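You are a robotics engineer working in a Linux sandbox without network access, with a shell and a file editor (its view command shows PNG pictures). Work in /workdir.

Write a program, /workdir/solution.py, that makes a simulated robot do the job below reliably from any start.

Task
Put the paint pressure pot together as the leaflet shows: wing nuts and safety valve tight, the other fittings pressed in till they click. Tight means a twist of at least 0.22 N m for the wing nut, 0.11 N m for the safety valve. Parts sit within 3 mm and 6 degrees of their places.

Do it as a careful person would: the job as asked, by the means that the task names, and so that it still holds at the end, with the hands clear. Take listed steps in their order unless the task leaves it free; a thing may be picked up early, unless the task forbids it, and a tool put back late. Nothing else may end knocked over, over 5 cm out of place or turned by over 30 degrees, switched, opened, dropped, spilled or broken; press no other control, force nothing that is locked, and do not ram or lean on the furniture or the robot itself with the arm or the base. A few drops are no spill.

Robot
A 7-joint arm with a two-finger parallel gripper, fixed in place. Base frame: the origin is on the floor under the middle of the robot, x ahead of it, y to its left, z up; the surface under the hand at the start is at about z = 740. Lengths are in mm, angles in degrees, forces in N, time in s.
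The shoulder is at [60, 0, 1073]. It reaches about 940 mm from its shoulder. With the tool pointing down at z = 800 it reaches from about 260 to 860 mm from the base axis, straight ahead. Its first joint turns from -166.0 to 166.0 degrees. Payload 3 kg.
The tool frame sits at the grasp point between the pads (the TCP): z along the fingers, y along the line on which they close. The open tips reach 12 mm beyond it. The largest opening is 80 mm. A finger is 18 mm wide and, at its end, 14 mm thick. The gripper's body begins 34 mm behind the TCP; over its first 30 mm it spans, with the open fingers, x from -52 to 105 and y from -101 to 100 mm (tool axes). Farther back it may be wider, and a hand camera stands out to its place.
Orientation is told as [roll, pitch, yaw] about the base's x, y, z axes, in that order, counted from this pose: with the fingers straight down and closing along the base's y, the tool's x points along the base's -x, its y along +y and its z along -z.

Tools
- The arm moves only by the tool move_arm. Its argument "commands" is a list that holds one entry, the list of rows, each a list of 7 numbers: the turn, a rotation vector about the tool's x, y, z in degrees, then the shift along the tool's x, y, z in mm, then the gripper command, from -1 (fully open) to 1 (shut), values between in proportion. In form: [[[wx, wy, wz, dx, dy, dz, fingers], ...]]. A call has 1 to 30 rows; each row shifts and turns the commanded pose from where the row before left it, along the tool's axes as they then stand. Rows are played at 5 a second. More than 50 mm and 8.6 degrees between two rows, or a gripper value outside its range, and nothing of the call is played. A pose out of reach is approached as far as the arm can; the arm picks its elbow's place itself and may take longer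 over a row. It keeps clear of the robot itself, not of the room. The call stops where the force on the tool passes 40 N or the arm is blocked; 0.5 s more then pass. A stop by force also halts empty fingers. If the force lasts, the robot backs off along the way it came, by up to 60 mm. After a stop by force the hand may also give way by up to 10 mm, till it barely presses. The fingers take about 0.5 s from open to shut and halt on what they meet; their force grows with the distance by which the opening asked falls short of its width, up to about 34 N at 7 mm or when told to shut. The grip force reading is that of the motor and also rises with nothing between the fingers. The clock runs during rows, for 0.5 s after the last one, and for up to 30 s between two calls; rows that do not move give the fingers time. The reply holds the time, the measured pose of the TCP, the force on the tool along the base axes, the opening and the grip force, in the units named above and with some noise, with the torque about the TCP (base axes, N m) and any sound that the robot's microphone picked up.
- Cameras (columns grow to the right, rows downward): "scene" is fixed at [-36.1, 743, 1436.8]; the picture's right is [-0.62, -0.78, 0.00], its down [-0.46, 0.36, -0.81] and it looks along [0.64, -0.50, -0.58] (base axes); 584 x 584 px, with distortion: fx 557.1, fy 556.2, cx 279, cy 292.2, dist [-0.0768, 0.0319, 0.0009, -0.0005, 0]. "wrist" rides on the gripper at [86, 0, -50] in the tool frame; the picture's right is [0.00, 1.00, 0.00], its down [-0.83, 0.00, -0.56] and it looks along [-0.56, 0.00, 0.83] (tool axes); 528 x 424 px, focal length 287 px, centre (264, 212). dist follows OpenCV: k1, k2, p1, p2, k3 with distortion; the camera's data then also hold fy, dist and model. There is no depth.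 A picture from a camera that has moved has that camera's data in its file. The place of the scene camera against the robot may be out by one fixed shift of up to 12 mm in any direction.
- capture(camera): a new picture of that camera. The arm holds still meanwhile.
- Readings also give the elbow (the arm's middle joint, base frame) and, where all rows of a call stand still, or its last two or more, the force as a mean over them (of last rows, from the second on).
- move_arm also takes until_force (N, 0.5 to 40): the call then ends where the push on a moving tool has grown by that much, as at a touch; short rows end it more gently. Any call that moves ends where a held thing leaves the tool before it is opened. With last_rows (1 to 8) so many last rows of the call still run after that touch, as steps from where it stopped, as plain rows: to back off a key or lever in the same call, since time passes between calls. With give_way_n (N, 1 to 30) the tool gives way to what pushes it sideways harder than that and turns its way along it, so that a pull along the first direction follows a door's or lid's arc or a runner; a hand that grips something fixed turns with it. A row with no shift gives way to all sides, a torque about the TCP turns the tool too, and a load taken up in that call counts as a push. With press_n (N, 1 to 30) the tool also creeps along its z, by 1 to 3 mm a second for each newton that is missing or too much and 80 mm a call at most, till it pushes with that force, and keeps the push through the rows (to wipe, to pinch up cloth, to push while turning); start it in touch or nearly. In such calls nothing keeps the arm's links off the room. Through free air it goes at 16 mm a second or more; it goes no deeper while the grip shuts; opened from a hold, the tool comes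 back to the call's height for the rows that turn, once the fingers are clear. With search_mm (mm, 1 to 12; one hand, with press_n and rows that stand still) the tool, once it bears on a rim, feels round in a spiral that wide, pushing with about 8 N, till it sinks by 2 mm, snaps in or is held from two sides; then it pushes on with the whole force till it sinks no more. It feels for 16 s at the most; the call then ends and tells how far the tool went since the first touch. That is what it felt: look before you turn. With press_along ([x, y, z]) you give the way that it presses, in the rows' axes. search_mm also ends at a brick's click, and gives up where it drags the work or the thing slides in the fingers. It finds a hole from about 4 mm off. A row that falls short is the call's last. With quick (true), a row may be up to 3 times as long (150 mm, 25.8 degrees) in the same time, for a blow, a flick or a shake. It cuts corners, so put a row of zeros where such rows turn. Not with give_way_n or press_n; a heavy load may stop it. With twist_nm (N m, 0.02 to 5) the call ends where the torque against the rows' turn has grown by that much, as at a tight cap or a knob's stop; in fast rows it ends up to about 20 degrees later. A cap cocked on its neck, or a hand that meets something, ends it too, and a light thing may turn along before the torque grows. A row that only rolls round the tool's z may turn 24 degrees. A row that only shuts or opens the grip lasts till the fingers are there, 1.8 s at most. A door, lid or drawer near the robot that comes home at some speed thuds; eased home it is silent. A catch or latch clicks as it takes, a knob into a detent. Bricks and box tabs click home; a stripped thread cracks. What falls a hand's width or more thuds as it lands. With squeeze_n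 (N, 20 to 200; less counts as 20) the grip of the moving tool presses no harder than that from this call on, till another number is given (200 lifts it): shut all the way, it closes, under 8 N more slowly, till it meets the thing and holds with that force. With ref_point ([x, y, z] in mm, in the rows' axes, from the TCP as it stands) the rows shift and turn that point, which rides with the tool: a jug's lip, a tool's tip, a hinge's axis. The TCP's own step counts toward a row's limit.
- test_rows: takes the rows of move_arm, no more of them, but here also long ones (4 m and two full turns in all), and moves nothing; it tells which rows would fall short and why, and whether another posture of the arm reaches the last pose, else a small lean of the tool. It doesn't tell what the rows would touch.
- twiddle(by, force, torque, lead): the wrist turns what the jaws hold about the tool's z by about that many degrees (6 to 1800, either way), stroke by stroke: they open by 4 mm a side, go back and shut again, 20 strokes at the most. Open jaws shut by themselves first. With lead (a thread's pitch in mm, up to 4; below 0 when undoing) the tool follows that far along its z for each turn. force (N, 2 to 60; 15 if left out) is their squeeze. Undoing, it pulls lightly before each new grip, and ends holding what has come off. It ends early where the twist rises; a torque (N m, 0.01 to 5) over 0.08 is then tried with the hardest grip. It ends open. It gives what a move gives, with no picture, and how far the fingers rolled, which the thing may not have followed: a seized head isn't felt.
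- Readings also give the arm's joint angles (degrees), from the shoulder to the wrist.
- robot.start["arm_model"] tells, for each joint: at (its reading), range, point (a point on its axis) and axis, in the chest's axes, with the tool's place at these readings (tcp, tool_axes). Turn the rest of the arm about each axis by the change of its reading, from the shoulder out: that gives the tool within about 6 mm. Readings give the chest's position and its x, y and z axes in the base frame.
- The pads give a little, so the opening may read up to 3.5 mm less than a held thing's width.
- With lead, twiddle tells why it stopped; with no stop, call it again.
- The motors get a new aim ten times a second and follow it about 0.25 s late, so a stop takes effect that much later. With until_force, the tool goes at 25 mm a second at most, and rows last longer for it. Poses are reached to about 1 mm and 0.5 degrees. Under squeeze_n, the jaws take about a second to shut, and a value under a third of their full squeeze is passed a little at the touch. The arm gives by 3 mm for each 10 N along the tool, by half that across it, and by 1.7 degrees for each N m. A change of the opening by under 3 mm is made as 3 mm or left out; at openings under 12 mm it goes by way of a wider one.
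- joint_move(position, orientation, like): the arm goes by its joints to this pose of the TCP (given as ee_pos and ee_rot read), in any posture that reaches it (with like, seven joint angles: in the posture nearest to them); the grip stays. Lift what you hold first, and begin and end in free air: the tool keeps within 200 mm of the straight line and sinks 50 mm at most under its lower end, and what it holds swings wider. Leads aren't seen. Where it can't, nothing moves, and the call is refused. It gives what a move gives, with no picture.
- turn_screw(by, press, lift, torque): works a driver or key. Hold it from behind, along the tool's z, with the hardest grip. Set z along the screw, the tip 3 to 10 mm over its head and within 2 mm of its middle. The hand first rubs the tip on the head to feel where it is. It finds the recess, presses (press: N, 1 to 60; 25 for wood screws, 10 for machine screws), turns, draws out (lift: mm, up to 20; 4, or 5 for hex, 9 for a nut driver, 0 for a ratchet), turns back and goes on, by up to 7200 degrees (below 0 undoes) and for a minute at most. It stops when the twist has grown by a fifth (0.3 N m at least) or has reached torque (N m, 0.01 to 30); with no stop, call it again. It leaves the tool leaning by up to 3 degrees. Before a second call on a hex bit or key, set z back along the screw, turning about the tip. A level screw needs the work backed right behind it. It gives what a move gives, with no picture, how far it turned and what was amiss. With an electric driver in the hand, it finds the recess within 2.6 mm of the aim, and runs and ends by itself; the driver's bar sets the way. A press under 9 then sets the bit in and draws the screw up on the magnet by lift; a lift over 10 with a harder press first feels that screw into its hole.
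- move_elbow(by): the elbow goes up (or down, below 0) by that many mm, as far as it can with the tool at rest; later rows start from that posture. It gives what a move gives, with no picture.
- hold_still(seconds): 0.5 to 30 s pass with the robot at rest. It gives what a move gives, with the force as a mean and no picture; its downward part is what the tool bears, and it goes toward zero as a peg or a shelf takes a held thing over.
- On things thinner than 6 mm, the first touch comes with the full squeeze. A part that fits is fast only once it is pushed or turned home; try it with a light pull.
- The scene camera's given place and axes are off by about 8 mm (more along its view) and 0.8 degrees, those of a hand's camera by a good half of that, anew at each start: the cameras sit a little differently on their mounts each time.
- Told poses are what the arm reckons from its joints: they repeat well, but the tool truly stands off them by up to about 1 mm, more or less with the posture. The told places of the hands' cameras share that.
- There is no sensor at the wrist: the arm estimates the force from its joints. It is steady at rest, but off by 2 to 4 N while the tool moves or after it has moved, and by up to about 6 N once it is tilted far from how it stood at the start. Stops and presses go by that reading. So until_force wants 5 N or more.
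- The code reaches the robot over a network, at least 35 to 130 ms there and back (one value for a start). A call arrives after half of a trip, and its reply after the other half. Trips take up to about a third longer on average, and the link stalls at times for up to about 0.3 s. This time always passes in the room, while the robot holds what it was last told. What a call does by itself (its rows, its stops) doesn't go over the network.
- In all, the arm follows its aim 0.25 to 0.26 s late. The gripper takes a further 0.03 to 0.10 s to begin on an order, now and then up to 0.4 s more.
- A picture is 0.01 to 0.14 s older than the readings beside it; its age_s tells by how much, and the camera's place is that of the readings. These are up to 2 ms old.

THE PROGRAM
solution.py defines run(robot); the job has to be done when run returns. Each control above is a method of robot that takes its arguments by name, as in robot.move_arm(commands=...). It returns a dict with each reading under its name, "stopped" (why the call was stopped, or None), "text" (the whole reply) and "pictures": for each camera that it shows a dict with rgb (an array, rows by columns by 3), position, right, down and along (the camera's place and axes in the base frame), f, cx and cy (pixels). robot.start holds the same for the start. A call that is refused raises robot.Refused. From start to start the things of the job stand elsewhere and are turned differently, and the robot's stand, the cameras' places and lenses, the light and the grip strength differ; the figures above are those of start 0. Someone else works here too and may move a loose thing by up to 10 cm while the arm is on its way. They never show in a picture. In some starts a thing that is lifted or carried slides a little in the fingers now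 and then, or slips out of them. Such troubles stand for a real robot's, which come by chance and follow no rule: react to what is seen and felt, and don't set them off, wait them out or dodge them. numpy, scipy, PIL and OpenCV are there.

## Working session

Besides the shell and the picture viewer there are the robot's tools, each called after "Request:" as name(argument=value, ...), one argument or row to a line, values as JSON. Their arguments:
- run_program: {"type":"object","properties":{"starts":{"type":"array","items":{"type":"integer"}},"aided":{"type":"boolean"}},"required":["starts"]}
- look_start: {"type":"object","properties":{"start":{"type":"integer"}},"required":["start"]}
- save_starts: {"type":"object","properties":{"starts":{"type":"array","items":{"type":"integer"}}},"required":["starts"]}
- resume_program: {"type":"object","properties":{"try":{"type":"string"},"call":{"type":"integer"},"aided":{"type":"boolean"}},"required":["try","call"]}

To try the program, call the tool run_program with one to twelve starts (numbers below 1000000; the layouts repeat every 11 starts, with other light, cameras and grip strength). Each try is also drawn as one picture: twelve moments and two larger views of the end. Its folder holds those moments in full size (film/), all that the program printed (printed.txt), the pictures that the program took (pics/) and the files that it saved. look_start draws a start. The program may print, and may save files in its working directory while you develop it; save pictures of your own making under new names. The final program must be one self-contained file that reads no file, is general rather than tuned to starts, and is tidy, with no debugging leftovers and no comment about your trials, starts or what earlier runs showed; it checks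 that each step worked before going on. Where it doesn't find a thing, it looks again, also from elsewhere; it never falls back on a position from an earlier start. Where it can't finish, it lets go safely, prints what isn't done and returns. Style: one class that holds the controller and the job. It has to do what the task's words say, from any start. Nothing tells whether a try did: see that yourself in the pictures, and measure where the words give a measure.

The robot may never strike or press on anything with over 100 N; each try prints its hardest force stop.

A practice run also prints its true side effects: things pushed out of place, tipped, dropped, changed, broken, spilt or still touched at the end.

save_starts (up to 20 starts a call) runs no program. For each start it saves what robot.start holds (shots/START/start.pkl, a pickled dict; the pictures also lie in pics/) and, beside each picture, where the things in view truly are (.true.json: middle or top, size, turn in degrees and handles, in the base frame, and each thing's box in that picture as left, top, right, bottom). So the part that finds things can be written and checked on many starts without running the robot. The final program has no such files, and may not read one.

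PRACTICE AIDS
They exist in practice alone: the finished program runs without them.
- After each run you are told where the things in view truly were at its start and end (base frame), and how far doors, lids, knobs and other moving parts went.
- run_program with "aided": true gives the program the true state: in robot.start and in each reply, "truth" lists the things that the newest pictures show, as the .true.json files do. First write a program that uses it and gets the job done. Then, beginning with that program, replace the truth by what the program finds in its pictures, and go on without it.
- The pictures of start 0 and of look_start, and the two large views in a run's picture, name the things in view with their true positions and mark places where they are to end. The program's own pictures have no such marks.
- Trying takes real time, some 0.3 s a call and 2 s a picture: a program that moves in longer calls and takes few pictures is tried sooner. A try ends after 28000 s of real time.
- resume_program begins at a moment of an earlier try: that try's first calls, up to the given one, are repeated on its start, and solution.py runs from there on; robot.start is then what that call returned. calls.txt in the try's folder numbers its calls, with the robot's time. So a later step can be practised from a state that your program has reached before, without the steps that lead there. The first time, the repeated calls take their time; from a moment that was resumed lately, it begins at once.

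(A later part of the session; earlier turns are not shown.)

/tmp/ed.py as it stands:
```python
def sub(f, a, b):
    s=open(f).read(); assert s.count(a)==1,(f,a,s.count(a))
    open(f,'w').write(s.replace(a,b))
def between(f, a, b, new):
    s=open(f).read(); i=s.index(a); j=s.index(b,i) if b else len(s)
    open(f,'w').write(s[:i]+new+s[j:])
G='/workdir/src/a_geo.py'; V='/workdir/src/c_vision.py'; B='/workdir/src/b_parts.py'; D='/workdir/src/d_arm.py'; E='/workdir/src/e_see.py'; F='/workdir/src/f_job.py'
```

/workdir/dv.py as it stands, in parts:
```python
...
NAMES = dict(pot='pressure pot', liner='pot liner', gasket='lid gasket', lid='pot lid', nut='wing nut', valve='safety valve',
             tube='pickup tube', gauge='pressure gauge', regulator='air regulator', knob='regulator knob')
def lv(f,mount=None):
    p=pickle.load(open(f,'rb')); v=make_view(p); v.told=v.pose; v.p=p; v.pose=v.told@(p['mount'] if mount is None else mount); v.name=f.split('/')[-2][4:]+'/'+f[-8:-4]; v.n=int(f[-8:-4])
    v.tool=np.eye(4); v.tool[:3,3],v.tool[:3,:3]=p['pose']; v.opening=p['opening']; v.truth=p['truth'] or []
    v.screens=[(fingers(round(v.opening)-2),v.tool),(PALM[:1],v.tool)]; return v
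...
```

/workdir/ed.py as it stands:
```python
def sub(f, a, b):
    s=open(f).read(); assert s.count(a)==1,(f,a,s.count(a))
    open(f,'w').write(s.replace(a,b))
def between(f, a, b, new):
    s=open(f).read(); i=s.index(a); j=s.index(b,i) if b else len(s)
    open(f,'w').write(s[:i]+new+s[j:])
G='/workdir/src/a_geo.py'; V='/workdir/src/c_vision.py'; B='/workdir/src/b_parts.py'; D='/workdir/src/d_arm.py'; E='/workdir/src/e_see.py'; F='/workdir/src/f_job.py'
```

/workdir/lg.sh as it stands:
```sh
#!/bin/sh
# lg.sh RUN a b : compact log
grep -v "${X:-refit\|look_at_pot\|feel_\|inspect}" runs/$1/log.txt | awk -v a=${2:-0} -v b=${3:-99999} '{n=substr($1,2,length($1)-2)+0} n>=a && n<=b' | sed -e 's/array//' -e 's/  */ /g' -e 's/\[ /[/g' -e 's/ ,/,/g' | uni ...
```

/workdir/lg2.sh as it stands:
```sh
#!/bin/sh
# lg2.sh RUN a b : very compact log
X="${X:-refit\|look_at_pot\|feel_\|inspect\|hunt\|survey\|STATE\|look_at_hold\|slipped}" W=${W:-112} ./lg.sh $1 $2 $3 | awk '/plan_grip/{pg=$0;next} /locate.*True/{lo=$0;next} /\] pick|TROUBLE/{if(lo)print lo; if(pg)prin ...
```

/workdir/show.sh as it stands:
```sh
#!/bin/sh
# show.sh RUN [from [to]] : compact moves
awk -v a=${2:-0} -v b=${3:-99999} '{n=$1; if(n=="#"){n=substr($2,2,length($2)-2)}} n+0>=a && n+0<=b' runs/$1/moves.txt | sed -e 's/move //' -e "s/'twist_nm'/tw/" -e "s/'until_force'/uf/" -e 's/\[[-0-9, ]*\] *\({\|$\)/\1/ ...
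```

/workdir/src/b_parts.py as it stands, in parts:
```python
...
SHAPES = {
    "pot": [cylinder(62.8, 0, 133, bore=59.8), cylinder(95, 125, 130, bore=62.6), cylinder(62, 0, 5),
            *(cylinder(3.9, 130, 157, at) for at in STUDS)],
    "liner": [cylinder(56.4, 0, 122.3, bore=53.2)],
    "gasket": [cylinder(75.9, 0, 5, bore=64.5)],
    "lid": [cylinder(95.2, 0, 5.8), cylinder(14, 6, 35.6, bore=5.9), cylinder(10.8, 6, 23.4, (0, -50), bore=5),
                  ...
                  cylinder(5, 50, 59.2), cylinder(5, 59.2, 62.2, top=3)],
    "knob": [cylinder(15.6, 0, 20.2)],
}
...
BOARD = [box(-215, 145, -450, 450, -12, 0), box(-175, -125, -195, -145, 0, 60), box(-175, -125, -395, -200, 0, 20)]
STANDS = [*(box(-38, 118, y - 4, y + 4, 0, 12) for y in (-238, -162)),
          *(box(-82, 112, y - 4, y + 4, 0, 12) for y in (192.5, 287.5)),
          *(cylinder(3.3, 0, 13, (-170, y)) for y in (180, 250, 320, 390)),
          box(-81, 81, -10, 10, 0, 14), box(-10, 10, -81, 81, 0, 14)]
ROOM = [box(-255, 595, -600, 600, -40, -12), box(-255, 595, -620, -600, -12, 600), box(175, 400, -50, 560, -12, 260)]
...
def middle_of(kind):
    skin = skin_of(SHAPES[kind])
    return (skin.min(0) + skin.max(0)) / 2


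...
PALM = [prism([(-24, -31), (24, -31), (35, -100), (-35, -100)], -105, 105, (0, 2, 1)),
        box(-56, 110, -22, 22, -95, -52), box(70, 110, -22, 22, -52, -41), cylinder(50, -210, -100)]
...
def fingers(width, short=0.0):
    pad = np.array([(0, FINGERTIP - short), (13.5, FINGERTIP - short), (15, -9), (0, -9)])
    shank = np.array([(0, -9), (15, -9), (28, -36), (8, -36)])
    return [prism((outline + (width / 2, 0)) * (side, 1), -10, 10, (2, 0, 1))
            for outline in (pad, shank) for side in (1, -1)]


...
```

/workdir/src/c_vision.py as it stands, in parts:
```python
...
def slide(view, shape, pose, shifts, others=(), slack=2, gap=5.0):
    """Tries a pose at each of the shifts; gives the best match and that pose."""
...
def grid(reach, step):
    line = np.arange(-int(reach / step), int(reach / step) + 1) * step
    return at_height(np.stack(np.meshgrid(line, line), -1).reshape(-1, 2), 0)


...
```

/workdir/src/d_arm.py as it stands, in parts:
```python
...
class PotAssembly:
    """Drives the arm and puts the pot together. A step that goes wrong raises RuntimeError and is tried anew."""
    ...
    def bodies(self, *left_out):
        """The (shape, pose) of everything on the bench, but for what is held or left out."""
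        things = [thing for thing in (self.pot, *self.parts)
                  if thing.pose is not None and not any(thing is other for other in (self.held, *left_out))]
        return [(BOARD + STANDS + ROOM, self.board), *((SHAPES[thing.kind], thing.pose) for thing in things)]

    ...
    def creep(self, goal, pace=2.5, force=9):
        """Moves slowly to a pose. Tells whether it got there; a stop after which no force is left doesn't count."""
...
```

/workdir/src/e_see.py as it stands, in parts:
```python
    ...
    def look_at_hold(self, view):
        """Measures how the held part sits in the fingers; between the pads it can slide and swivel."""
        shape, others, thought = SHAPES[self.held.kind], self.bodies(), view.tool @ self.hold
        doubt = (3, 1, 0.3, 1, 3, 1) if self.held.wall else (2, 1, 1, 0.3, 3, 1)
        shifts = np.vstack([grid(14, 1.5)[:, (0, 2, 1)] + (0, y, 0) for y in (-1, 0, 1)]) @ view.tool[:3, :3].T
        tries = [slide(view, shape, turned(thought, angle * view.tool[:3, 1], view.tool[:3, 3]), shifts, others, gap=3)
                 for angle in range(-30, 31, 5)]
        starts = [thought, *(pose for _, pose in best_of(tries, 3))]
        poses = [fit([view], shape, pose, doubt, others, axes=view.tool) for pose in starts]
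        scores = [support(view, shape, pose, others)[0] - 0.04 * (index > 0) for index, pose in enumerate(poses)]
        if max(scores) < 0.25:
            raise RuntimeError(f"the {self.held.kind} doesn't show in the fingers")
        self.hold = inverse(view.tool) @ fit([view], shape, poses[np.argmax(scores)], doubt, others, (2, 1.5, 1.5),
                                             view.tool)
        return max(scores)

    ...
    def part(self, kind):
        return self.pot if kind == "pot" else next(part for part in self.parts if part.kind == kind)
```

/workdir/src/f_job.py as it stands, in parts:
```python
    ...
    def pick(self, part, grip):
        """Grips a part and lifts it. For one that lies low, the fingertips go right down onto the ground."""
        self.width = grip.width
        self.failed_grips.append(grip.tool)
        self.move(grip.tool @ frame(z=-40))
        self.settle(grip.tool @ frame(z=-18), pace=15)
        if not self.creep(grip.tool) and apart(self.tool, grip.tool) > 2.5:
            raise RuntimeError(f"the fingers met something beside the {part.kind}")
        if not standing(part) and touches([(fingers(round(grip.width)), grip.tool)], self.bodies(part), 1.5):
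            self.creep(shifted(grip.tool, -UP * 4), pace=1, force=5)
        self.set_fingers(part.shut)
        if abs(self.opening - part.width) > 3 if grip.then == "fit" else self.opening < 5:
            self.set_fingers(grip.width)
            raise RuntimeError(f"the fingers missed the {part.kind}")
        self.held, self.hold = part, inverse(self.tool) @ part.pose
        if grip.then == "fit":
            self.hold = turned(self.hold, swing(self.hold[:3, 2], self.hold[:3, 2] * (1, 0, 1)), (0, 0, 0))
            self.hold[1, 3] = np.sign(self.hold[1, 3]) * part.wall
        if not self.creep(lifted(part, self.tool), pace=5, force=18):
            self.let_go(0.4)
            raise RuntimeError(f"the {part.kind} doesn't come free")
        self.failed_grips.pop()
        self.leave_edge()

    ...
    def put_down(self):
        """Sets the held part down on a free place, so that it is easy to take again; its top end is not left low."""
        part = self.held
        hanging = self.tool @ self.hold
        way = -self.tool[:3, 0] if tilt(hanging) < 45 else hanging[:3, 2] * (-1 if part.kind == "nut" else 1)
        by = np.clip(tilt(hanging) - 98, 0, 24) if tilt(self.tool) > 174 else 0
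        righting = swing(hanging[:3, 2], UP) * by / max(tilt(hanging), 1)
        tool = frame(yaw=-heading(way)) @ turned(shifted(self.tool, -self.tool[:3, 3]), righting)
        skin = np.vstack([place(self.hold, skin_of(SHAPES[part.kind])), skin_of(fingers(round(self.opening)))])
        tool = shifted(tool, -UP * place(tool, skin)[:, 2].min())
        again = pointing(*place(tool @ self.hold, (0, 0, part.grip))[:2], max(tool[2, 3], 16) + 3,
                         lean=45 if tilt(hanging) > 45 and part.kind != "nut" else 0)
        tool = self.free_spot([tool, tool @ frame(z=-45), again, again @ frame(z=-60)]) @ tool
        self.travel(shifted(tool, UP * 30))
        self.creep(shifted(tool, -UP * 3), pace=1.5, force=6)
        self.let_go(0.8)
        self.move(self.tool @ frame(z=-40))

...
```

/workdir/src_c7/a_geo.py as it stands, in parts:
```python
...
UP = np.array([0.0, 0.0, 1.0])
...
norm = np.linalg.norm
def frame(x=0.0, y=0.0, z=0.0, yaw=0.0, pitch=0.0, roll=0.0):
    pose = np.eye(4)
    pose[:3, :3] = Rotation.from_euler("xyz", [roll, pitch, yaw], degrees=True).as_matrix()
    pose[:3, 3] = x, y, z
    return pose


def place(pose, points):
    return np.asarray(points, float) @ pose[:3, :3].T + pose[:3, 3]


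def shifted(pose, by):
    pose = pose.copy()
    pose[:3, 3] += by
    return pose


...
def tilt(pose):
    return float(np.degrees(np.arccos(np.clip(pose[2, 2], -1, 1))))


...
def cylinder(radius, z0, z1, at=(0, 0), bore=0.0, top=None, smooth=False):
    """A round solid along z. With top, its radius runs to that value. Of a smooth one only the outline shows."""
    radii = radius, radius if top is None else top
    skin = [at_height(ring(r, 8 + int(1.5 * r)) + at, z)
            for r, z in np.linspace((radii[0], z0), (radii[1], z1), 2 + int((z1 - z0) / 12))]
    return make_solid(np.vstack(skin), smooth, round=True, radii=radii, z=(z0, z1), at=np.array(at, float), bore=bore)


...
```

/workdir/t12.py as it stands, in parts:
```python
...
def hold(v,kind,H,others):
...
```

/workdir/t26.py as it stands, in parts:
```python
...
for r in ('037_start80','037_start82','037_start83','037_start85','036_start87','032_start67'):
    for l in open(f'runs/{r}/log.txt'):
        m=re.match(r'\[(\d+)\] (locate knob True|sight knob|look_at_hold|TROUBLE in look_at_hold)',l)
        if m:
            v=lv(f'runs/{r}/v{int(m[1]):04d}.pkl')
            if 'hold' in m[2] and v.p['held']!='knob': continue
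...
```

View /tmp/m.png

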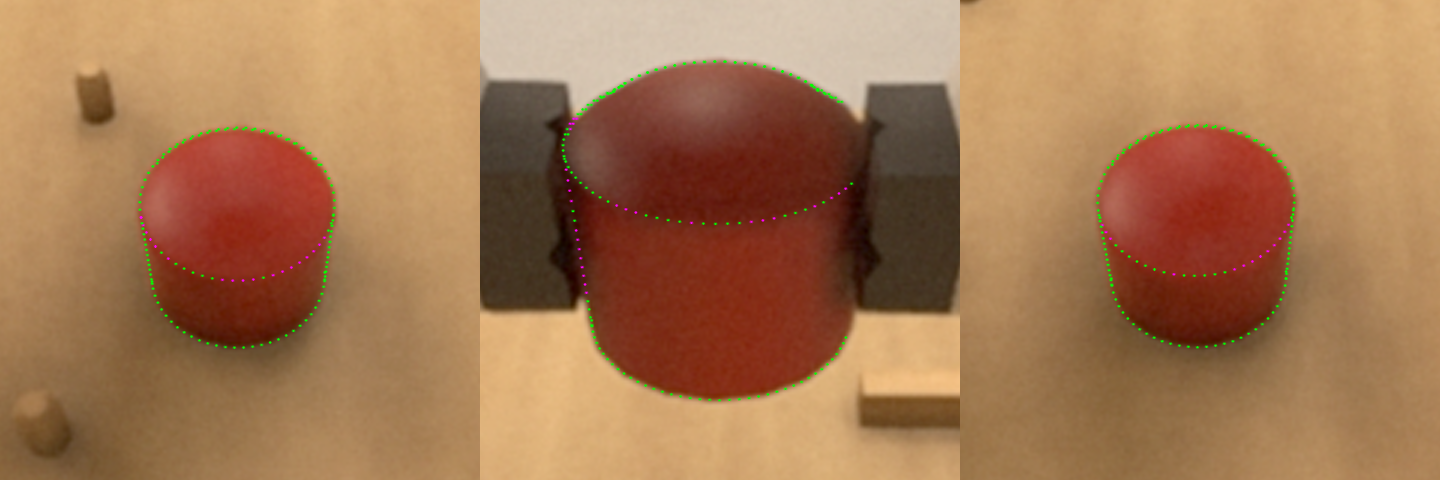

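```bash
cd /workdir && cat > /tmp/e16.py <<'E'
exec(open('/tmp/ed.py').read())
sub(B,'''    "knob": [cylinder(15.6, 0, 20.2)],''','''    "knob": [cylinder(15.5, 0, 20.8), cylinder(15.2, 20.8, 23.3, top=11.5, smooth=True),
             cylinder(11.5, 23.3, 24.9, top=4, smooth=True)],''')
sub(E,"grid(14, 1.5)[:, (0, 2, 1)] + (0, y, 0)","grid(15, 1.5)[:, (0, 2, 1)] + (0, y, 6)")
sub(E,"- 0.04 * (index > 0)","- 0.08 * (index > 0)")
E
python3 /tmp/e16.py; cat > t27.py <<'E'
"""look_at_hold on logged views vs truth"""
from dv import *
import re,time,collections
for f in sorted(glob.glob('/workdir/src/[d-f]_*.py')): pass
exec(compile(''.join(open(f).read() for f in sorted(glob.glob('/workdir/src/[d-f]_*.py'))),'x','exec'))
st=collections.defaultdict(list)
for r in sys.argv[1:]:
    r=r.replace('runs/','')
    for l in open(f'runs/{r}/log.txt'):
        m=re.match(r'\[(\d+)\] (look_at_hold|TROUBLE in look_at_hold)',l)
        if not m: continue
        v=lv(f'runs/{r}/v{int(m[1]):04d}.pkl'); k=v.p['held']
        v.screens=[(fingers(round(v.opening)-1),v.tool),(PALM[:1],v.tool)]
        s=PotAssembly.__new__(PotAssembly); s.held=Record(kind=k,wall=70 if k=='gasket' else 0); s.hold=v.p['hold']
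        th=[(SHAPES[a],T) for a,T in v.p['things'] if T is not None]; near=[T for a,T in v.p['things'] if a==k and T is not None]
        B=[(BOARD+STANDS+ROOM,v.p['board'])]+[(sh,T) for sh,T in th if sh is not SHAPES[k] or k=='nut' and T[2,3]>880]
        s.bodies=lambda:B
        try: sc=s.look_at_hold(v)
        except RuntimeError: print(r,m[1],k,'FAIL'); continue
        T=v.tool@s.hold; c=place(T,middle_of(k)); L=[t for t in v.truth if t['name']==NAMES[k]]
        if not L: continue
        t=min(L,key=lambda t:norm(t['centre']-c)); e=c-t['centre']; st[k].append((sc,norm(e),abs(tilt(T)-t['tilt'])))
        if norm(e)>3.5 or abs(tilt(T)-t['tilt'])>3.5 or sc<.4: print(r,m[1],k,'%.2f'%sc,e,'%.0f/%d'%(tilt(T),t['tilt']),s.hold[:3,3])
for k,a in st.items(): a=np.array(a); print(k,len(a),'score min/med %.2f %.2f'%(a[:,0].min(),np.median(a[:,0])),'err med/max %.1f %.1f'%(np.median(a[:,1]),a[:,1].max()),'tilt %.1f %.1f'%(np.median(a[:,2]),a[:,2].max()))
E
(timeout 570 python3 t27.py runs/036* runs/037_start8[02] > /tmp/o1.txt 2>&1 &) ; timeout 570 python3 t27.py runs/037_start8[35] runs/032* runs/035*; sleep 10; cat /tmp/o1.txt
```

```text
037_start85 122 lid 0.34 [ 1.31  0.33 -0.21] 0/0 [-0.23  0.44 45.32]
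037_start85 124 lid 0.26 [ 1.07  0.72 -0.48] 0/0 [-0.24  0.41 45.36]
037_start85 266 nut 0.62 [ 1.22 -3.92  1.61] 0/2 [ 2.75  0.39 13.65]
037_start85 338 nut 0.38 [ 0.75  1.02 -0.54] 0/0 [-1.92  0.13 17.11]
032_start59 59 gasket 0.64 [0.65 1.78 2.98] 3/1 [-4.92 69.55  8.88]
032_start59 303 nut 0.38 [ 1.37  1.49 -0.72] 1/4 [-1.05  0.2  17.12]
liner 38 score min/med 0.48 0.73 err med/max 1.1 2.5 tilt 0.3 0.7
gasket 12 score min/med 0.64 0.76 err med/max 1.5 3.5 tilt 0.3 2.1
lid 20 score min/med 0.26 0.59 err med/max 1.4 2.4 tilt 0.3 0.5
nut 40 score min/med 0.38 0.58 err med/max 1.5 4.4 tilt 0.5 3.4
valve 10 score min/med 0.56 0.63 err med/max 2.1 2.9 tilt 0.4 0.8
tube 17 score min/med 0.52 0.67 err med/max 1.8 3.2 tilt 0.5 2.3
gauge 16 score min/med 0.65 0.71 err med/max 1.7 3.2 tilt 0.3 0.6
regulator 15 score min/med 0.55 0.70 err med/max 1.8 3.3 tilt 0.8 2.1
knob 13 score min/med 0.58 0.66 err med/max 1.1 2.2 tilt 0.9 2.6
036_start79 57 gasket 0.35 [ 2.35 -0.49 -4.16] 3/4 [ 1.47 67.85 10.39]
036_start79 59 gasket 0.46 [ 1.27 -2.36  2.94] 3/4 [ 3.6  67.38  3.9 ]
036_start79 70 gasket 0.74 [ 0.21 -1.41  3.4 ] 0/2 [ 4.11 67.96  4.39]
037_start80 543 knob FAIL
037_start80 545 knob FAIL
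037_start82 456 valve 0.45 [ 1.33 -0.16 -0.27] 4/0 [-0.93 -0.41 25.4 ]
liner 21 score min/med 0.56 0.70 err med/max 1.5 2.6 tilt 0.3 0.9
gasket 13 score min/med 0.35 0.65 err med/max 1.8 4.8 tilt 0.5 1.7
lid 8 score min/med 0.53 0.59 err med/max 1.2 1.9 tilt 0.2 0.4
nut 31 score min/med 0.42 0.54 err med/max 1.5 2.2 tilt 0.5 1.5
valve 7 score min/med 0.45 0.52 err med/max 2.0 2.4 tilt 0.5 3.5
tube 8 score min/med 0.51 0.70 err med/max 1.3 2.0 tilt 0.5 1.0
gauge 7 score min/med 0.62 0.67 err med/max 1.2 2.0 tilt 0.6 1.0
regulator 8 score min/med 0.58 0.67 err med/max 0.9 2.1 tilt 0.8 1.4
knob 8 score min/med 0.65 0.71 err med/max 1.4 2.2 tilt 1.0 2.1
```

```bash
cd /workdir && cat > /tmp/e17.py <<'E'
exec(open('/tmp/ed.py').read())
between(E,'''        shape, others, thought = SHAPES[self.held.kind]''','''        starts = [thought, *''','''        self.hold[1, 3] = np.sign(self.hold[1, 3]) * self.held.wall
        shape, others, thought = SHAPES[self.held.kind], self.bodies(), view.tool @ self.hold
        doubt = (3, 1, 0.3, 1, 3, 1) if self.held.wall else (2, 1, 1, 0.3, 3, 1)
        shifts = np.vstack([grid(15, 1.5)[:, (0, 2, 1)] + (0, y, 6) for y in (-1, 0, 1)]) @ view.tool[:3, :3].T
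        swivels, spins = (range(-10, 11, 5), range(-9, 10, 3)) if self.held.kind == "lid" else (range(-30, 31, 5), [0])
        tries = [slide(view, shape, view.tool @ frame(pitch=swivel) @ self.hold @ frame(yaw=spin), shifts, others, gap=3)
                 for swivel, spin in product(swivels, spins)]
''')
sub(F,'''            self.hold[1, 3] = np.sign(self.hold[1, 3]) * part.wall
''','')
sub(F,"self.creep(shifted(tool, -UP * 3), pace=1.5, force=6)","self.creep(shifted(tool, UP * 0.5), pace=1.5, force=6)")
E
python3 /tmp/e17.py; timeout 570 python3 t27.py runs/037_start8[05] | grep -v "^[a-z]"; ./lg2.sh 037_start82 335 380; W=170 ./show.sh 037_start82 350 357 | grep -v "^#"; ./lg2.sh 037_start85 380 425; W=170 ./show.sh 037_start85 404 410 | grep -v "^#"
```

```text
037_start80 545 knob FAIL
037_start85 266 nut 0.62 [ 1.2  -3.76  1.53] 0/2 [ 2.58  0.4  13.74]
037_start85 338 nut 0.38 [ 0.75  1.02 -0.53] 0/0 [-1.92  0.13 17.1 ]
[344] tighten nut [433 484 893 ] t0 y71 tight True turned 2183
[346] sight nut [0 0 -1] t0 y29 ERR [1 -0 -1] (true t0 y74.0)
[348] locate nut True [112 795 759] t88 y-105 ERR [1 -0 -0] (true t90 y-106.0)
[348] plan_grip nut 81 ([96, 800, 766, 5, 10, -0, 66]), 54, 'lay', 6)
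[355] pick nut op 38 hold [17 -3 2] [-0, 0, 0]
[364] look_for nut [124 804 761] t88 y-151 ERR [1 -0 2] (true t90 y29.0)
[366] locate nut True [124 804 759] t88 y-151 ERR [1 0 -0] (true t90 y29.0)
[366] plan_grip nut 80 ([117, 817, 766, 10, 5, -0, 32]), 54, 'lay', 6)
[372] pick nut op 39 hold [15 0 3] [-0, -0, 0]
[377] put_down
350 3  t 746.1 [99.0, 798.5, 783.1] [-0.1, -12.0, 154.1] F [-2.1, -1.5, 1.8] T [0.22, -0.26, 0.14] op 54.5 0.1 
351 2  t 747.1 [100.2, 798.1, 784.2] [-0.1, -12.0, 154.1] F [-2.5, -0.4, 0.3] T [-0.09, -0.19, 0.12] op 54.5 0.2 
352 8 {uf: 9} t 749.3 [96.0, 800.3, 766.9] [-0.1, -12.0, 154.6] F [0.1, 1.3, 2.2] T [-0.08, 0.04, 0.24] op 54.5 0.1 
353 5 {uf: 5} t 751.2 [96.2, 800.1, 765.9] [-0.1, -12.0, 154.1] F [-0.6, -0.4, 0.6] T [-0.03, -0.04, 0.13] op 54.5 0.1 {'row 5: the force on the tool changed by as much a
354 1  t 752.7 [96.1, 800.1, 766.0] [0.0, -12.0, 154.1] F [-0.2, 0.1, 0.4] T [-0.15, 0.0, 0.1] op 38.6 35.7 
355 10 {uf: 18} t 755.3 [104.3, 796.6, 809.9] [0.4, -12.0, 154.0] F [0.4, -1.2, 1.7] T [0.07, 0.14, 0.1] op 38.6 34.9 
356 27  t 756.9 [115.5, 779.2, 809.2] [2.8, -8.8, 133.9] F [-1.4, -1.8, 3.0] T [-0.07, -0.07, 0.21] op 0.0 27.6 {'row 5: the held thing left the tool; the commanded pose 
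357 1  t 757.9 [115.5, 779.3, 809.4] [2.8, -8.8, 134.0] F [0.0, -2.7, 3.1] T [0.14, -0.01, 0.18] op 11.9 0.0 
[380] tighten nut [360 413 893 ] t0 y45 tight True turned 2207
[382] sight nut [-0 0 -0] t0 y6 ERR [0 -0 -0] (true t0 y51.0)
[384] locate nut True [321 312 760] t89 y171 ERR [1 0 0] (true t90 y171.0)
[384] plan_grip nut 154 ([321, 316, 766, -11, -2, 0, 51 ]), 61, 'lay', 3)
[391] pick nut op 36 hold [2 1 6] [-0, -0, -0]
[396] put_down
[419] look_for nut [119 598 760] t89 y91 ERR [1 -0 1 ] (true t90 y91.0)
404 4 {uf: 5} t 918.6 [124.9, 594.8, 765.8] [-0.2, -12.0, -170.1] F [-0.2, 0.9, 0.5] T [0.25, -0.14, -0.13] op 52.4 0.1 {'row 4: the force on the tool changed by as much 
405 4 {uf: 5} t 920.0 [124.9, 594.8, 765.8] [-0.1, -12.0, -170.1] F [-0.3, 0.8, 0.8] T [0.23, -0.11, -0.16] op 52.8 0.1 {'row 4: the force on the tool changed by as much 
406 4 {uf: 5} t 921.3 [125.0, 594.8, 765.7] [0.0, -11.9, -170.2] F [0.1, 0.8, 0.6] T [0.22, -0.08, -0.16] op 52.8 0.2 {'row 4: the force on the tool changed by as much as
407 1  t 922.8 [124.9, 594.8, 765.7] [0.0, -11.9, -170.2] F [0.1, 1.0, 0.5] T [0.22, -0.11, -0.17] op 39.6 24.9 
408 9 {uf: 18} t 924.4 [130.6, 596.0, 793.0] [0.0, -11.9, -170.2] F [-0.1, -0.1, -0.4] T [0.32, -0.15, -0.16] op 20.4 0.0 {'row 6: the held thing left the tool; the comma
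409 4 {uf: 18} t 925.9 [134.4, 596.0, 810.4] [0.0, -11.9, -170.2] F [0.0, 1.4, -1.4] T [-0.05, -0.12, -0.14] op 0.0 15.3 
410 1  t 926.9 [134.5, 596.1, 810.3] [0.0, -11.9, -170.2] F [0.0, 1.5, -1.4] T [-0.05, -0.11, -0.13] op 12.0 0.2 
```

```bash
cd /workdir; ls; wc -l src/*; cat mk.sh use.sh; ls runs | tail -20
```

```text
__pycache__
cal0.pkl
devhooks.py
devhooks0.py
devhooks_drop.py
devhooks_fall.py
devhooks_pinch.py
devtail.py
dv.py
ed.py
kin.py
lg.sh
lg2.sh
lib0.py
m1.py
m2.py
m3.py
m4.py
meas.py
mk.sh
mock.py
mock2.py
mock3.py
mock3_c6.py
mock4.py
mock_c6.py
mont.py
ortho.py
pics
resume.txt
runs
shapefit.py
shots
show.sh
solution.py
src
src_c4
src_c5
src_c6
src_c7
start0
sum.sh
t1.py
t10.py
t11.py
t12.py
t13.py
t14.py
t15.py
t16.py
t17.py
t18.py
t19.py
t2.py
t20.py
t21.py
t22.py
t23.py
t24.py
t25.py
t26.py
t27.py
t3.py
t4.py
t5.py
t6.py
t7.py
t8.py
t9.py
truth.py
use.sh
x1.py
  221 src/a_geo.py
  149 src/b_parts.py
  307 src/c_vision.py
  180 src/d_arm.py
  152 src/e_see.py
  429 src/f_job.py
 1438 total
#!/bin/sh
cd /workdir; cat src/[a-f]_*.py > solution.py
if [ "$1" = dev ]; then python3 - <<'P'
t=open('/workdir/devtail.py').read().replace("exec(open('/workdir/devhooks.py').read())",open('/workdir/devhooks.py').read())
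open('/workdir/solution.py','a').write(t)
P
fi
python3 -m py_compile solution.py
#!/bin/sh
# use.sh HOOKFILE : build dev solution with that hook file
python3 - "$1" <<'Q'
import sys
t=open('/workdir/'+sys.argv[1]).read().replace("exec(open('/workdir/devhooks0.py').read())",open('/workdir/devhooks0.py').read())
open('/workdir/devhooks.py','w').write(t)
Q
/workdir/mk.sh dev
029_start6
029_start7
030_start3
030_start32
031_start32
031_start47
032_start59
032_start67
033_start60
033_start62
034_start68
034_start69
035_start71
035_start76
036_start79
036_start87
037_start80
037_start82
037_start83
037_start85
```

```bash
cd /workdir; cat src/a_geo.py src/b_parts.py
```

```text
"""Assembles the paint pressure pot in the order of its leaflet.

Things are found by fitting their known shapes to the edges in the hand camera's pictures.
Poses are 4 x 4 matrices in the robot's base frame; lengths are in mm, angles in degrees.
"""
from contextlib import suppress
from functools import lru_cache
from itertools import combinations, product
from types import SimpleNamespace as Record

import cv2
import numpy as np
from scipy.spatial.transform import Rotation

# ---------------------------------------------------------------- poses

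UP = np.array([0.0, 0.0, 1.0])
FINGERS_DOWN = np.diag([-1.0, 1.0, -1.0, 1.0])
inverse = np.linalg.inv
norm = np.linalg.norm


def frame(x=0.0, y=0.0, z=0.0, yaw=0.0, pitch=0.0, roll=0.0):
    pose = np.eye(4)
    pose[:3, :3] = Rotation.from_euler("xyz", [roll, pitch, yaw], degrees=True).as_matrix()
    pose[:3, 3] = x, y, z
    return pose


def place(pose, points):
    return np.asarray(points, float) @ pose[:3, :3].T + pose[:3, 3]


def shifted(pose, by):
    pose = pose.copy()
    pose[:3, 3] += by
    return pose


def turned(pose, rotation_vector, about=None):
    """The pose turned by a rotation vector (base axes) about a point, by default its origin."""
    about = pose[:3, 3] if about is None else np.asarray(about, float)
    turn = np.eye(4)
    turn[:3, :3] = Rotation.from_rotvec(rotation_vector, degrees=True).as_matrix()
    turn[:3, 3] = about - turn[:3, :3] @ about
    return turn @ pose


def turn_of(matrix):
    return Rotation.from_matrix(matrix[:3, :3]).as_rotvec(degrees=True)


def swing(start, end):
    """The shortest rotation vector that takes one direction to another."""
    axis = np.cross(start, end)
    return axis / max(norm(axis), 1e-9) * np.degrees(np.arctan2(norm(axis), np.dot(start, end)))


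def tilt(pose):
    return float(np.degrees(np.arccos(np.clip(pose[2, 2], -1, 1))))


def heading(vector):
    return float(np.degrees(np.arctan2(vector[1], vector[0])))


def apart(a, b):
    return float(norm(a[:3, 3] - b[:3, 3]))


def wrapped(angle, period=360.0):
    return (angle + period / 2) % period - period / 2


def raised_to(pose, z):
    return shifted(pose, UP * (z - pose[2, 3]))


def levelled(pose):
    return turned(pose, swing(pose[:3, 2], UP))


def mean_pose(poses):
    mean = shifted(np.eye(4), np.mean([pose[:3, 3] for pose in poses], 0))
    mean[:3, :3] = Rotation.from_matrix([pose[:3, :3] for pose in poses]).mean().as_matrix()
    return mean


# ---------------------------------------------------------------- shapes


def ring(radius, count):
    angle = np.arange(count) * 2 * np.pi / count
    return radius * np.stack([np.cos(angle), np.sin(angle)], 1)


def at_height(outline, z):
    return np.column_stack([outline, np.full(len(outline), float(z))])


def line_points(starts, ends, spacing):
    """Points at about that spacing along straight lines, with their tangents."""
    lengths = norm(ends - starts, axis=1)
    counts = np.round(lengths / spacing).astype(int)
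    line = np.repeat(np.arange(len(counts)), counts)
    share = (np.arange(len(line)) - (np.cumsum(counts) - counts)[line] + 0.5) / counts[line]
    run = (ends - starts)[line]
    return starts[line] + share[:, None] * run, run / lengths[line, None]


def make_solid(skin, smooth=False, **form):
    middle = (skin.min(0) + skin.max(0)) / 2
    return Record(skin=skin, middle=middle, size=norm(skin - middle, axis=1).max(), smooth=smooth, **form)


def cylinder(radius, z0, z1, at=(0, 0), bore=0.0, top=None, smooth=False):
    """A round solid along z. With top, its radius runs to that value. Of a smooth one only the outline shows."""
    radii = radius, radius if top is None else top
    skin = [at_height(ring(r, 8 + int(1.5 * r)) + at, z)
            for r, z in np.linspace((radii[0], z0), (radii[1], z1), 2 + int((z1 - z0) / 12))]
    return make_solid(np.vstack(skin), smooth, round=True, radii=radii, z=(z0, z1), at=np.array(at, float), bore=bore)


def prism(outline, z0, z1, axes=(0, 1, 2)):
    """A convex outline drawn out from z0 to z1. axes tells which column is x, y and z."""
    low, high = (at_height(np.array(outline, float), z)[:, list(axes)] for z in (z0, z1))
    onward = np.roll(low, -1, 0)
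    normals = np.vstack([np.cross(onward - low, high - low), high[:2] - low[:2]])
    anchors = np.vstack([low, low[0], high[0]])
    normals *= (np.sign(((anchors - (low + high).mean(0) / 2) * normals).sum(1)) / norm(normals, axis=1))[:, None]
    starts, ends = np.vstack([low, high, low]), np.vstack([onward, np.roll(high, -1, 0), high])
    return make_solid(np.vstack([low, high, line_points(starts, ends, 5)[0]]), round=False, normals=normals,
                      offsets=(normals * anchors).sum(1), starts=starts, ends=ends)


def box(x0, x1, y0, y1, z0, z1):
    return prism([(x0, y0), (x1, y0), (x1, y1), (x0, y1)], z0, z1)


def hexagon(radius, z0, z1, at=(0, 0)):
    return prism(ring(radius, 6) + at, z0, z1)


def solid_edges(solid, eye, spacing):
    """Points and tangents along a solid's edges and along its outline as seen from the eye."""
    if not solid.round:
        return [line_points(solid.starts, solid.ends, spacing)]
    found = []
    for radius, z in [*zip(solid.radii, solid.z), *((solid.bore, z) for z in solid.z if solid.bore)]:
        unit = ring(1.0, max(6, int(2 * np.pi * radius / spacing)))
        found.append((at_height(radius * unit + solid.at, z), at_height(unit[:, ::-1] * (-1, 1), 0)))
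    to_eye = eye[:2] - solid.at
    slope = (solid.radii[1] - solid.radii[0]) / (solid.z[1] - solid.z[0])
    cosine = (solid.radii[0] + slope * (eye[2] - solid.z[0])) / max(norm(to_eye), 1e-6)
    if abs(cosine) < 1:
        angle = np.arctan2(to_eye[1], to_eye[0]) + np.arccos(cosine) * np.array([-1, 1])
        unit = np.stack([np.cos(angle), np.sin(angle)], 1)
        found.append(line_points(*(at_height(r * unit + solid.at, z) for r, z in zip(solid.radii, solid.z)), spacing))
    return found


def within_radius(start, run, radius, growth):
    """The stretch of each ray (start + t * run) that lies within radius + t * growth of the z axis."""
    a = (run[:, :2] ** 2).sum(1) - growth ** 2
    b = (start[:, :2] * run[:, :2]).sum(1) - radius * growth
    a = np.where(np.abs(a) < 1e-9, 1e-9, a)
    root = np.sqrt(np.maximum(b * b - a * ((start[:, :2] ** 2).sum(1) - radius ** 2), 0))
    first, last = (-b - root) / a, (-b + root) / a
    steep = a < 0
    return (np.where(steep & (growth < 0), -np.inf, first), np.where(steep & (growth > 0), np.inf, last))


def hidden(solids, points, eye, skin=0.2):
    """Which points have one of the solids between them and the eye."""
    run = eye - points
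    run[np.abs(run) < 1e-9] = 1e-9
    blocked = np.zeros(len(points), bool)
    for solid in solids:
        if solid.round:
            start = points - (*solid.at, 0)
            ends = (np.array([solid.z[0] + skin, solid.z[1] - skin]) - start[:, 2:]) / run[:, 2:]
            slope = (solid.radii[1] - solid.radii[0]) / (solid.z[1] - solid.z[0])
            radius = solid.radii[0] - skin + slope * (start[:, 2] - solid.z[0])
            first, last = within_radius(start, run, radius, slope * run[:, 2])
            first, last = np.maximum(first, ends.min(1)).clip(min=0), np.minimum(last, ends.max(1)).clip(max=1)
            inside = first < last
            if solid.bore:
                opens, closes = within_radius(start, run, solid.bore + skin, np.zeros(len(run)))
                inside &= (first < opens) | (last > closes)
        else:
            rate = run @ solid.normals.T + 1e-12
            reach = (solid.offsets - skin - points @ solid.normals.T) / rate
            inside = np.where(rate < 0, reach, 0).max(1).clip(min=0) < np.where(rate > 0, reach, 1).min(1).clip(max=1)
        blocked |= inside
    return blocked


def outside(solid, points):
    """How far at least each point lies outside a solid."""
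    if not solid.round:
        return (points @ solid.normals.T - solid.offsets).max(1)
    radius, z = norm(points[:, :2] - solid.at, axis=1), points[:, 2]
    inner = solid.bore - radius if solid.bore else z - np.inf
    return np.max([radius - max(solid.radii), inner, solid.z[0] - z, z - solid.z[1]], axis=0)


def touches(bodies, others, margin):
    """Whether any of the bodies, given as (shape, pose), comes within the margin of one of the others."""
    for (shape, pose), (other, other_pose) in product(bodies, others):
        there = inverse(other_pose) @ pose
        middles, sizes = place(there, [solid.middle for solid in shape]), np.array([solid.size for solid in shape])
        for obstacle in other:
            for index in np.flatnonzero(outside(obstacle, middles) - sizes < margin):
                if (outside(obstacle, place(there, shape[index].skin)).min() < margin
                        or outside(shape[index], place(inverse(there), obstacle.skin)).min() < margin):
                    return True
    return False


def skin_of(shape):
    return np.vstack([solid.skin for solid in shape])


# ---------------------------------------------------------------- the parts, each from its base up

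STUDS = [(-58.7, 58.7), (58.7, -58.7), (-58.7, -58.7), (58.7, 58.7)]
WING = np.array([(8.3, 2.4), (17.2, 6.9), (21.2, 15.2), (19.6, 22.1), (13, 22.2), (8.3, 13.2)])

SHAPES = {
    "pot": [cylinder(62.8, 0, 133, bore=59.8), cylinder(95, 125, 130, bore=62.6), cylinder(62, 0, 5),
            *(cylinder(3.9, 130, 157, at) for at in STUDS)],
    "liner": [cylinder(56.4, 0, 122.3, bore=53.2)],
    "gasket": [cylinder(75.9, 0, 5, bore=64.5)],
    "lid": [cylinder(95.2, 0, 5.8), cylinder(14, 6, 35.6, bore=5.9), cylinder(10.8, 6, 23.4, (0, -50), bore=5),
            cylinder(11.6, 6, 17.6, (0, 45.8), bore=5.2), hexagon(10.4, 6, 18.3, (-50, 0)),
            cylinder(4.8, 18.2, 18.3, (-50, 0)), *(cylinder(4.2, 5.7, 5.8, at) for at in STUDS)],
    "nut": [cylinder(8.4, 0, 12.4, bore=4.1), *(prism(WING * (side, 1), -1.8, 1.8, (0, 2, 1)) for side in (1, -1))],
    "valve": [hexagon(12.4, 11, 24.8), cylinder(5, 2, 11), cylinder(7.8, 24.8, 39.6), cylinder(3, 39.6, 44.8),
              cylinder(5.8, 44.8, 47.8)],
    "tube": [cylinder(10.8, 134.7, 150.6), cylinder(4.7, 0, 134.7), cylinder(6.1, 150.6, 163.8),
             cylinder(6.5, 163.8, 171, top=5.4)],
    "gauge": [cylinder(20.8, 24.4, 41.7), cylinder(5, 0, 24.4), cylinder(18.2, 42.2, 42.3)],
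    "regulator": [cylinder(18.1, 17.5, 39.8, smooth=True), cylinder(15.2, 14, 17.5, top=18.1, smooth=True),
                  cylinder(18.1, 39.8, 44.4, top=15, smooth=True), cylinder(15, 30, 50), cylinder(5.2, 0, 14),
                  cylinder(5, 50, 59.2), cylinder(5, 59.2, 62.2, top=3)],
    "knob": [cylinder(15.5, 0, 20.8), cylinder(15.2, 20.8, 23.3, top=11.5, smooth=True),
             cylinder(11.5, 23.3, 24.9, top=4, smooth=True)],
}


def handling(width, grip, seat, on="lid", spare=20.0, wall=0.0, entry=12.0, stop=0.0):
    """How a part is taken and where it goes.

    The jaws come with spare room (below 0: they spread inside it) and hold it at the opening width, at the height
    grip over its base, and on its wall if that radius is given. Its seat is told from the base of the part that it
    goes on. It first meets that part entry above its seat, and is let go stop above it.
    """
    return Record(width=width, grip=grip, seat=seat, on=on, spare=spare, wall=wall, entry=entry, stop=stop,
                  shut=0.0 if spare > 0 else 80.0)


LEAFLET = [("liner", handling(77.5, 121, (0, 0, 5), "pot", spare=-24, entry=128, stop=1)),
           ("gasket", handling(11, 13, (0, 0, 130), "pot", wall=70.2, entry=3, stop=2.6)),
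           ("lid", handling(28, 26, (0, 0, 135), "pot", spare=14, entry=22)),
           *(("nut", handling(16.5, 16, (*stud, 141), "pot", entry=16, stop=8)) for stud in STUDS),
           ("valve", handling(22.5, 25.4, (-50, 0, 8), entry=10.5, stop=5)),
           ("tube", handling(21.5, 151, (0, 45.8, -117), entry=134.5)),
           ("gauge", handling(41, 36, (0, -50, 10), entry=13)),
           ("regulator", handling(35.5, 35, (0, 0, 21.7), entry=14)),
           ("knob", handling(31, 18, (0, 0, 50.8), "regulator"))]
PUSH_FITS = ("tube", "gauge", "regulator", "knob")

# The jaws work at height over the seat, between the openings shut and open. They fit at phase from the part's x axis
# and again every period degrees, and turn by lag before the part follows. It goes down in about travel degrees.
# A stroke ends at the twist stop (N m); the twist that is enough is twice the one asked for.
SCREWS = {"nut": Record(height=20.5, shut=20, open=52, phase=0, period=180, lag=37, travel=2200, stop=0.55, enough=0.44),
          "valve": Record(height=27, shut=0, open=34, phase=30, period=60, lag=0, travel=1150, stop=0.35, enough=0.22)}

# The board that the kit lies on and what stands round it, from the middle of the pot's foot.
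BOARD_HEIGHT = 752.0
BOARD = [box(-215, 145, -450, 450, -12, 0), box(-175, -125, -195, -145, 0, 60), box(-175, -125, -395, -200, 0, 20)]
STANDS = [*(box(-38, 118, y - 4, y + 4, 0, 12) for y in (-238, -162)),
          *(box(-82, 112, y - 4, y + 4, 0, 12) for y in (192.5, 287.5)),
          *(cylinder(3.3, 0, 13, (-170, y)) for y in (180, 250, 320, 390)),
          box(-81, 81, -10, 10, 0, 14), box(-10, 10, -81, 81, 0, 14)]
ROOM = [box(-255, 595, -600, 600, -40, -12), box(-255, 595, -620, -600, -12, 600), box(175, 400, -50, 560, -12, 260)]
BENCH = [*BOARD, *SHAPES["pot"], cylinder(95, 12, 18, (15, 240)), cylinder(76.3, 12, 17, (40, -200), 64.2)]
UNDER_FLANGE = [cylinder(107, 0, 125, bore=63)]
ELBOW_ROOM = [cylinder(40, 4, 45), cylinder(112, 45, 150)]
HOLDERS = {"gasket": (40, -200, 12), "lid": (15, 240, 12), "valve": (-150, -370, 9), "tube": (-150, -170, 0),
           "gauge": (-150, -305, 6), "regulator": (-150, -235, 6)}

# The ways in which a part can lie: how far it is tipped over, and how far rolled about its own axis.
LYING = {"nut": [(90, 0), (90, -25), (90, 25), (124, 0)], "valve": [(94, 0), (94, 30)],
         "tube": [(87.4, 0)], "gauge": [(90, 0), (58, 0)], "regulator": [(90, 0)], "knob": [(90, 0)],
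         "gasket": [(over, 0) for over in (15, 30, 45, 60, 72, 84)]}

# Colours: the black and red parts show little green; two others have the middle of their brass at these heights.
MOST_GREEN = {"gasket": 0.45, "regulator": 0.42, "knob": 0.65}
BRASS = {"valve": 23, "tube": 149}


def middle_of(kind):
    skin = skin_of(SHAPES[kind])
    return (skin.min(0) + skin.max(0)) / 2


def is_large(kind):
    return SHAPES[kind][0].size > 50


def standing(part):
    return tilt(part.pose) < 45 or is_large(part.kind)


def sits_right(kind, off):
    """Whether a part that shows at this pose, told from its seat, is home. Large parts are measured more finely."""
    if is_large(kind):
        return norm(off[:2, 3]) < 2.5 and off[2, 3] + 70 * np.sin(np.radians(tilt(off))) < 1.8
    return norm(off[:2, 3]) < 3 and off[2, 3] < 2.5 and tilt(off) < 6


def resting_poses(kind, lying):
    """The poses in which a part stands, or lies, on level ground, with its middle over the origin."""
    yaws = {"nut": range(0, 180, 15), "lid": range(0, 360, 10), "valve": (0, 20, 40)}.get(kind, (0,))
    turns = [frame(yaw=yaw) for yaw in yaws]
    if kind == "knob":
        turns += [frame(yaw=yaw, roll=25) for yaw in range(0, 360, 60)]
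    if lying:
        turns = [frame(yaw=yaw, roll=over) @ frame(yaw=roll)
                 for yaw in range(0, 360, 5 if kind == "tube" else 15) for over, roll in LYING[kind]]
    poses = [shifted(turn, (*-place(turn, middle_of(kind))[:2], -place(turn, skin_of(SHAPES[kind]))[:, 2].min()))
             for turn in turns]
    return poses + [shifted(pose, UP * 12) for pose in poses if kind in ("gasket", "lid")]


def ground_under(board, points):
    """The height of what lies under each point: the closed pot, a holder, the board or the table; else NaN."""
    flat = place(inverse(board), points) * (1, 1, 0)
    floors = [cylinder(95, 0, 141), *BOARD[::-1], ROOM[0]]
    over = [outside(solid, flat + UP * solid.middle[2]) <= 0 for solid in floors]
    return board[2, 3] + np.select(over, [solid.skin[:, 2].max() for solid in floors], np.nan)


# ---------------------------------------------------------------- the hand, in the tool's axes

FINGERTIP = 12.3
REACH = 708.0
UPPER_ARM, FOREARM, FOREARM_CRANK = 326.6, 392.8, 12.1
PALM = [prism([(-24, -31), (24, -31), (35, -100), (-35, -100)], -105, 105, (0, 2, 1)),
        box(-56, 110, -22, 22, -95, -52), box(70, 110, -22, 22, -52, -41), cylinder(50, -210, -100)]
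WRIST = [cylinder(68, -68, 68)]


@lru_cache(maxsize=None)
def fingers(width, short=0.0):
    pad = np.array([(0, FINGERTIP - short), (13.5, FINGERTIP - short), (15, -9), (0, -9)])
    shank = np.array([(0, -9), (15, -9), (28, -36), (8, -36)])
    return [prism((outline + (width / 2, 0)) * (side, 1), -10, 10, (2, 0, 1))
            for outline in (pad, shank) for side in (1, -1)]


def pointing(x=0.0, y=0.0, z=0.0, yaw=0.0, lean=0.0):
    """A tool pose with the fingers down; a positive lean about the closing axis lifts the camera."""
    return frame(x, y, z, yaw, lean) @ FINGERS_DOWN


def lifted(part, tool):
    """Where the tool goes first with a part: straight up if it stands, maybe in a holder; else back the way it came."""
    return shifted(tool, UP * 20) if standing(part) else tool @ frame(z=-45)
```

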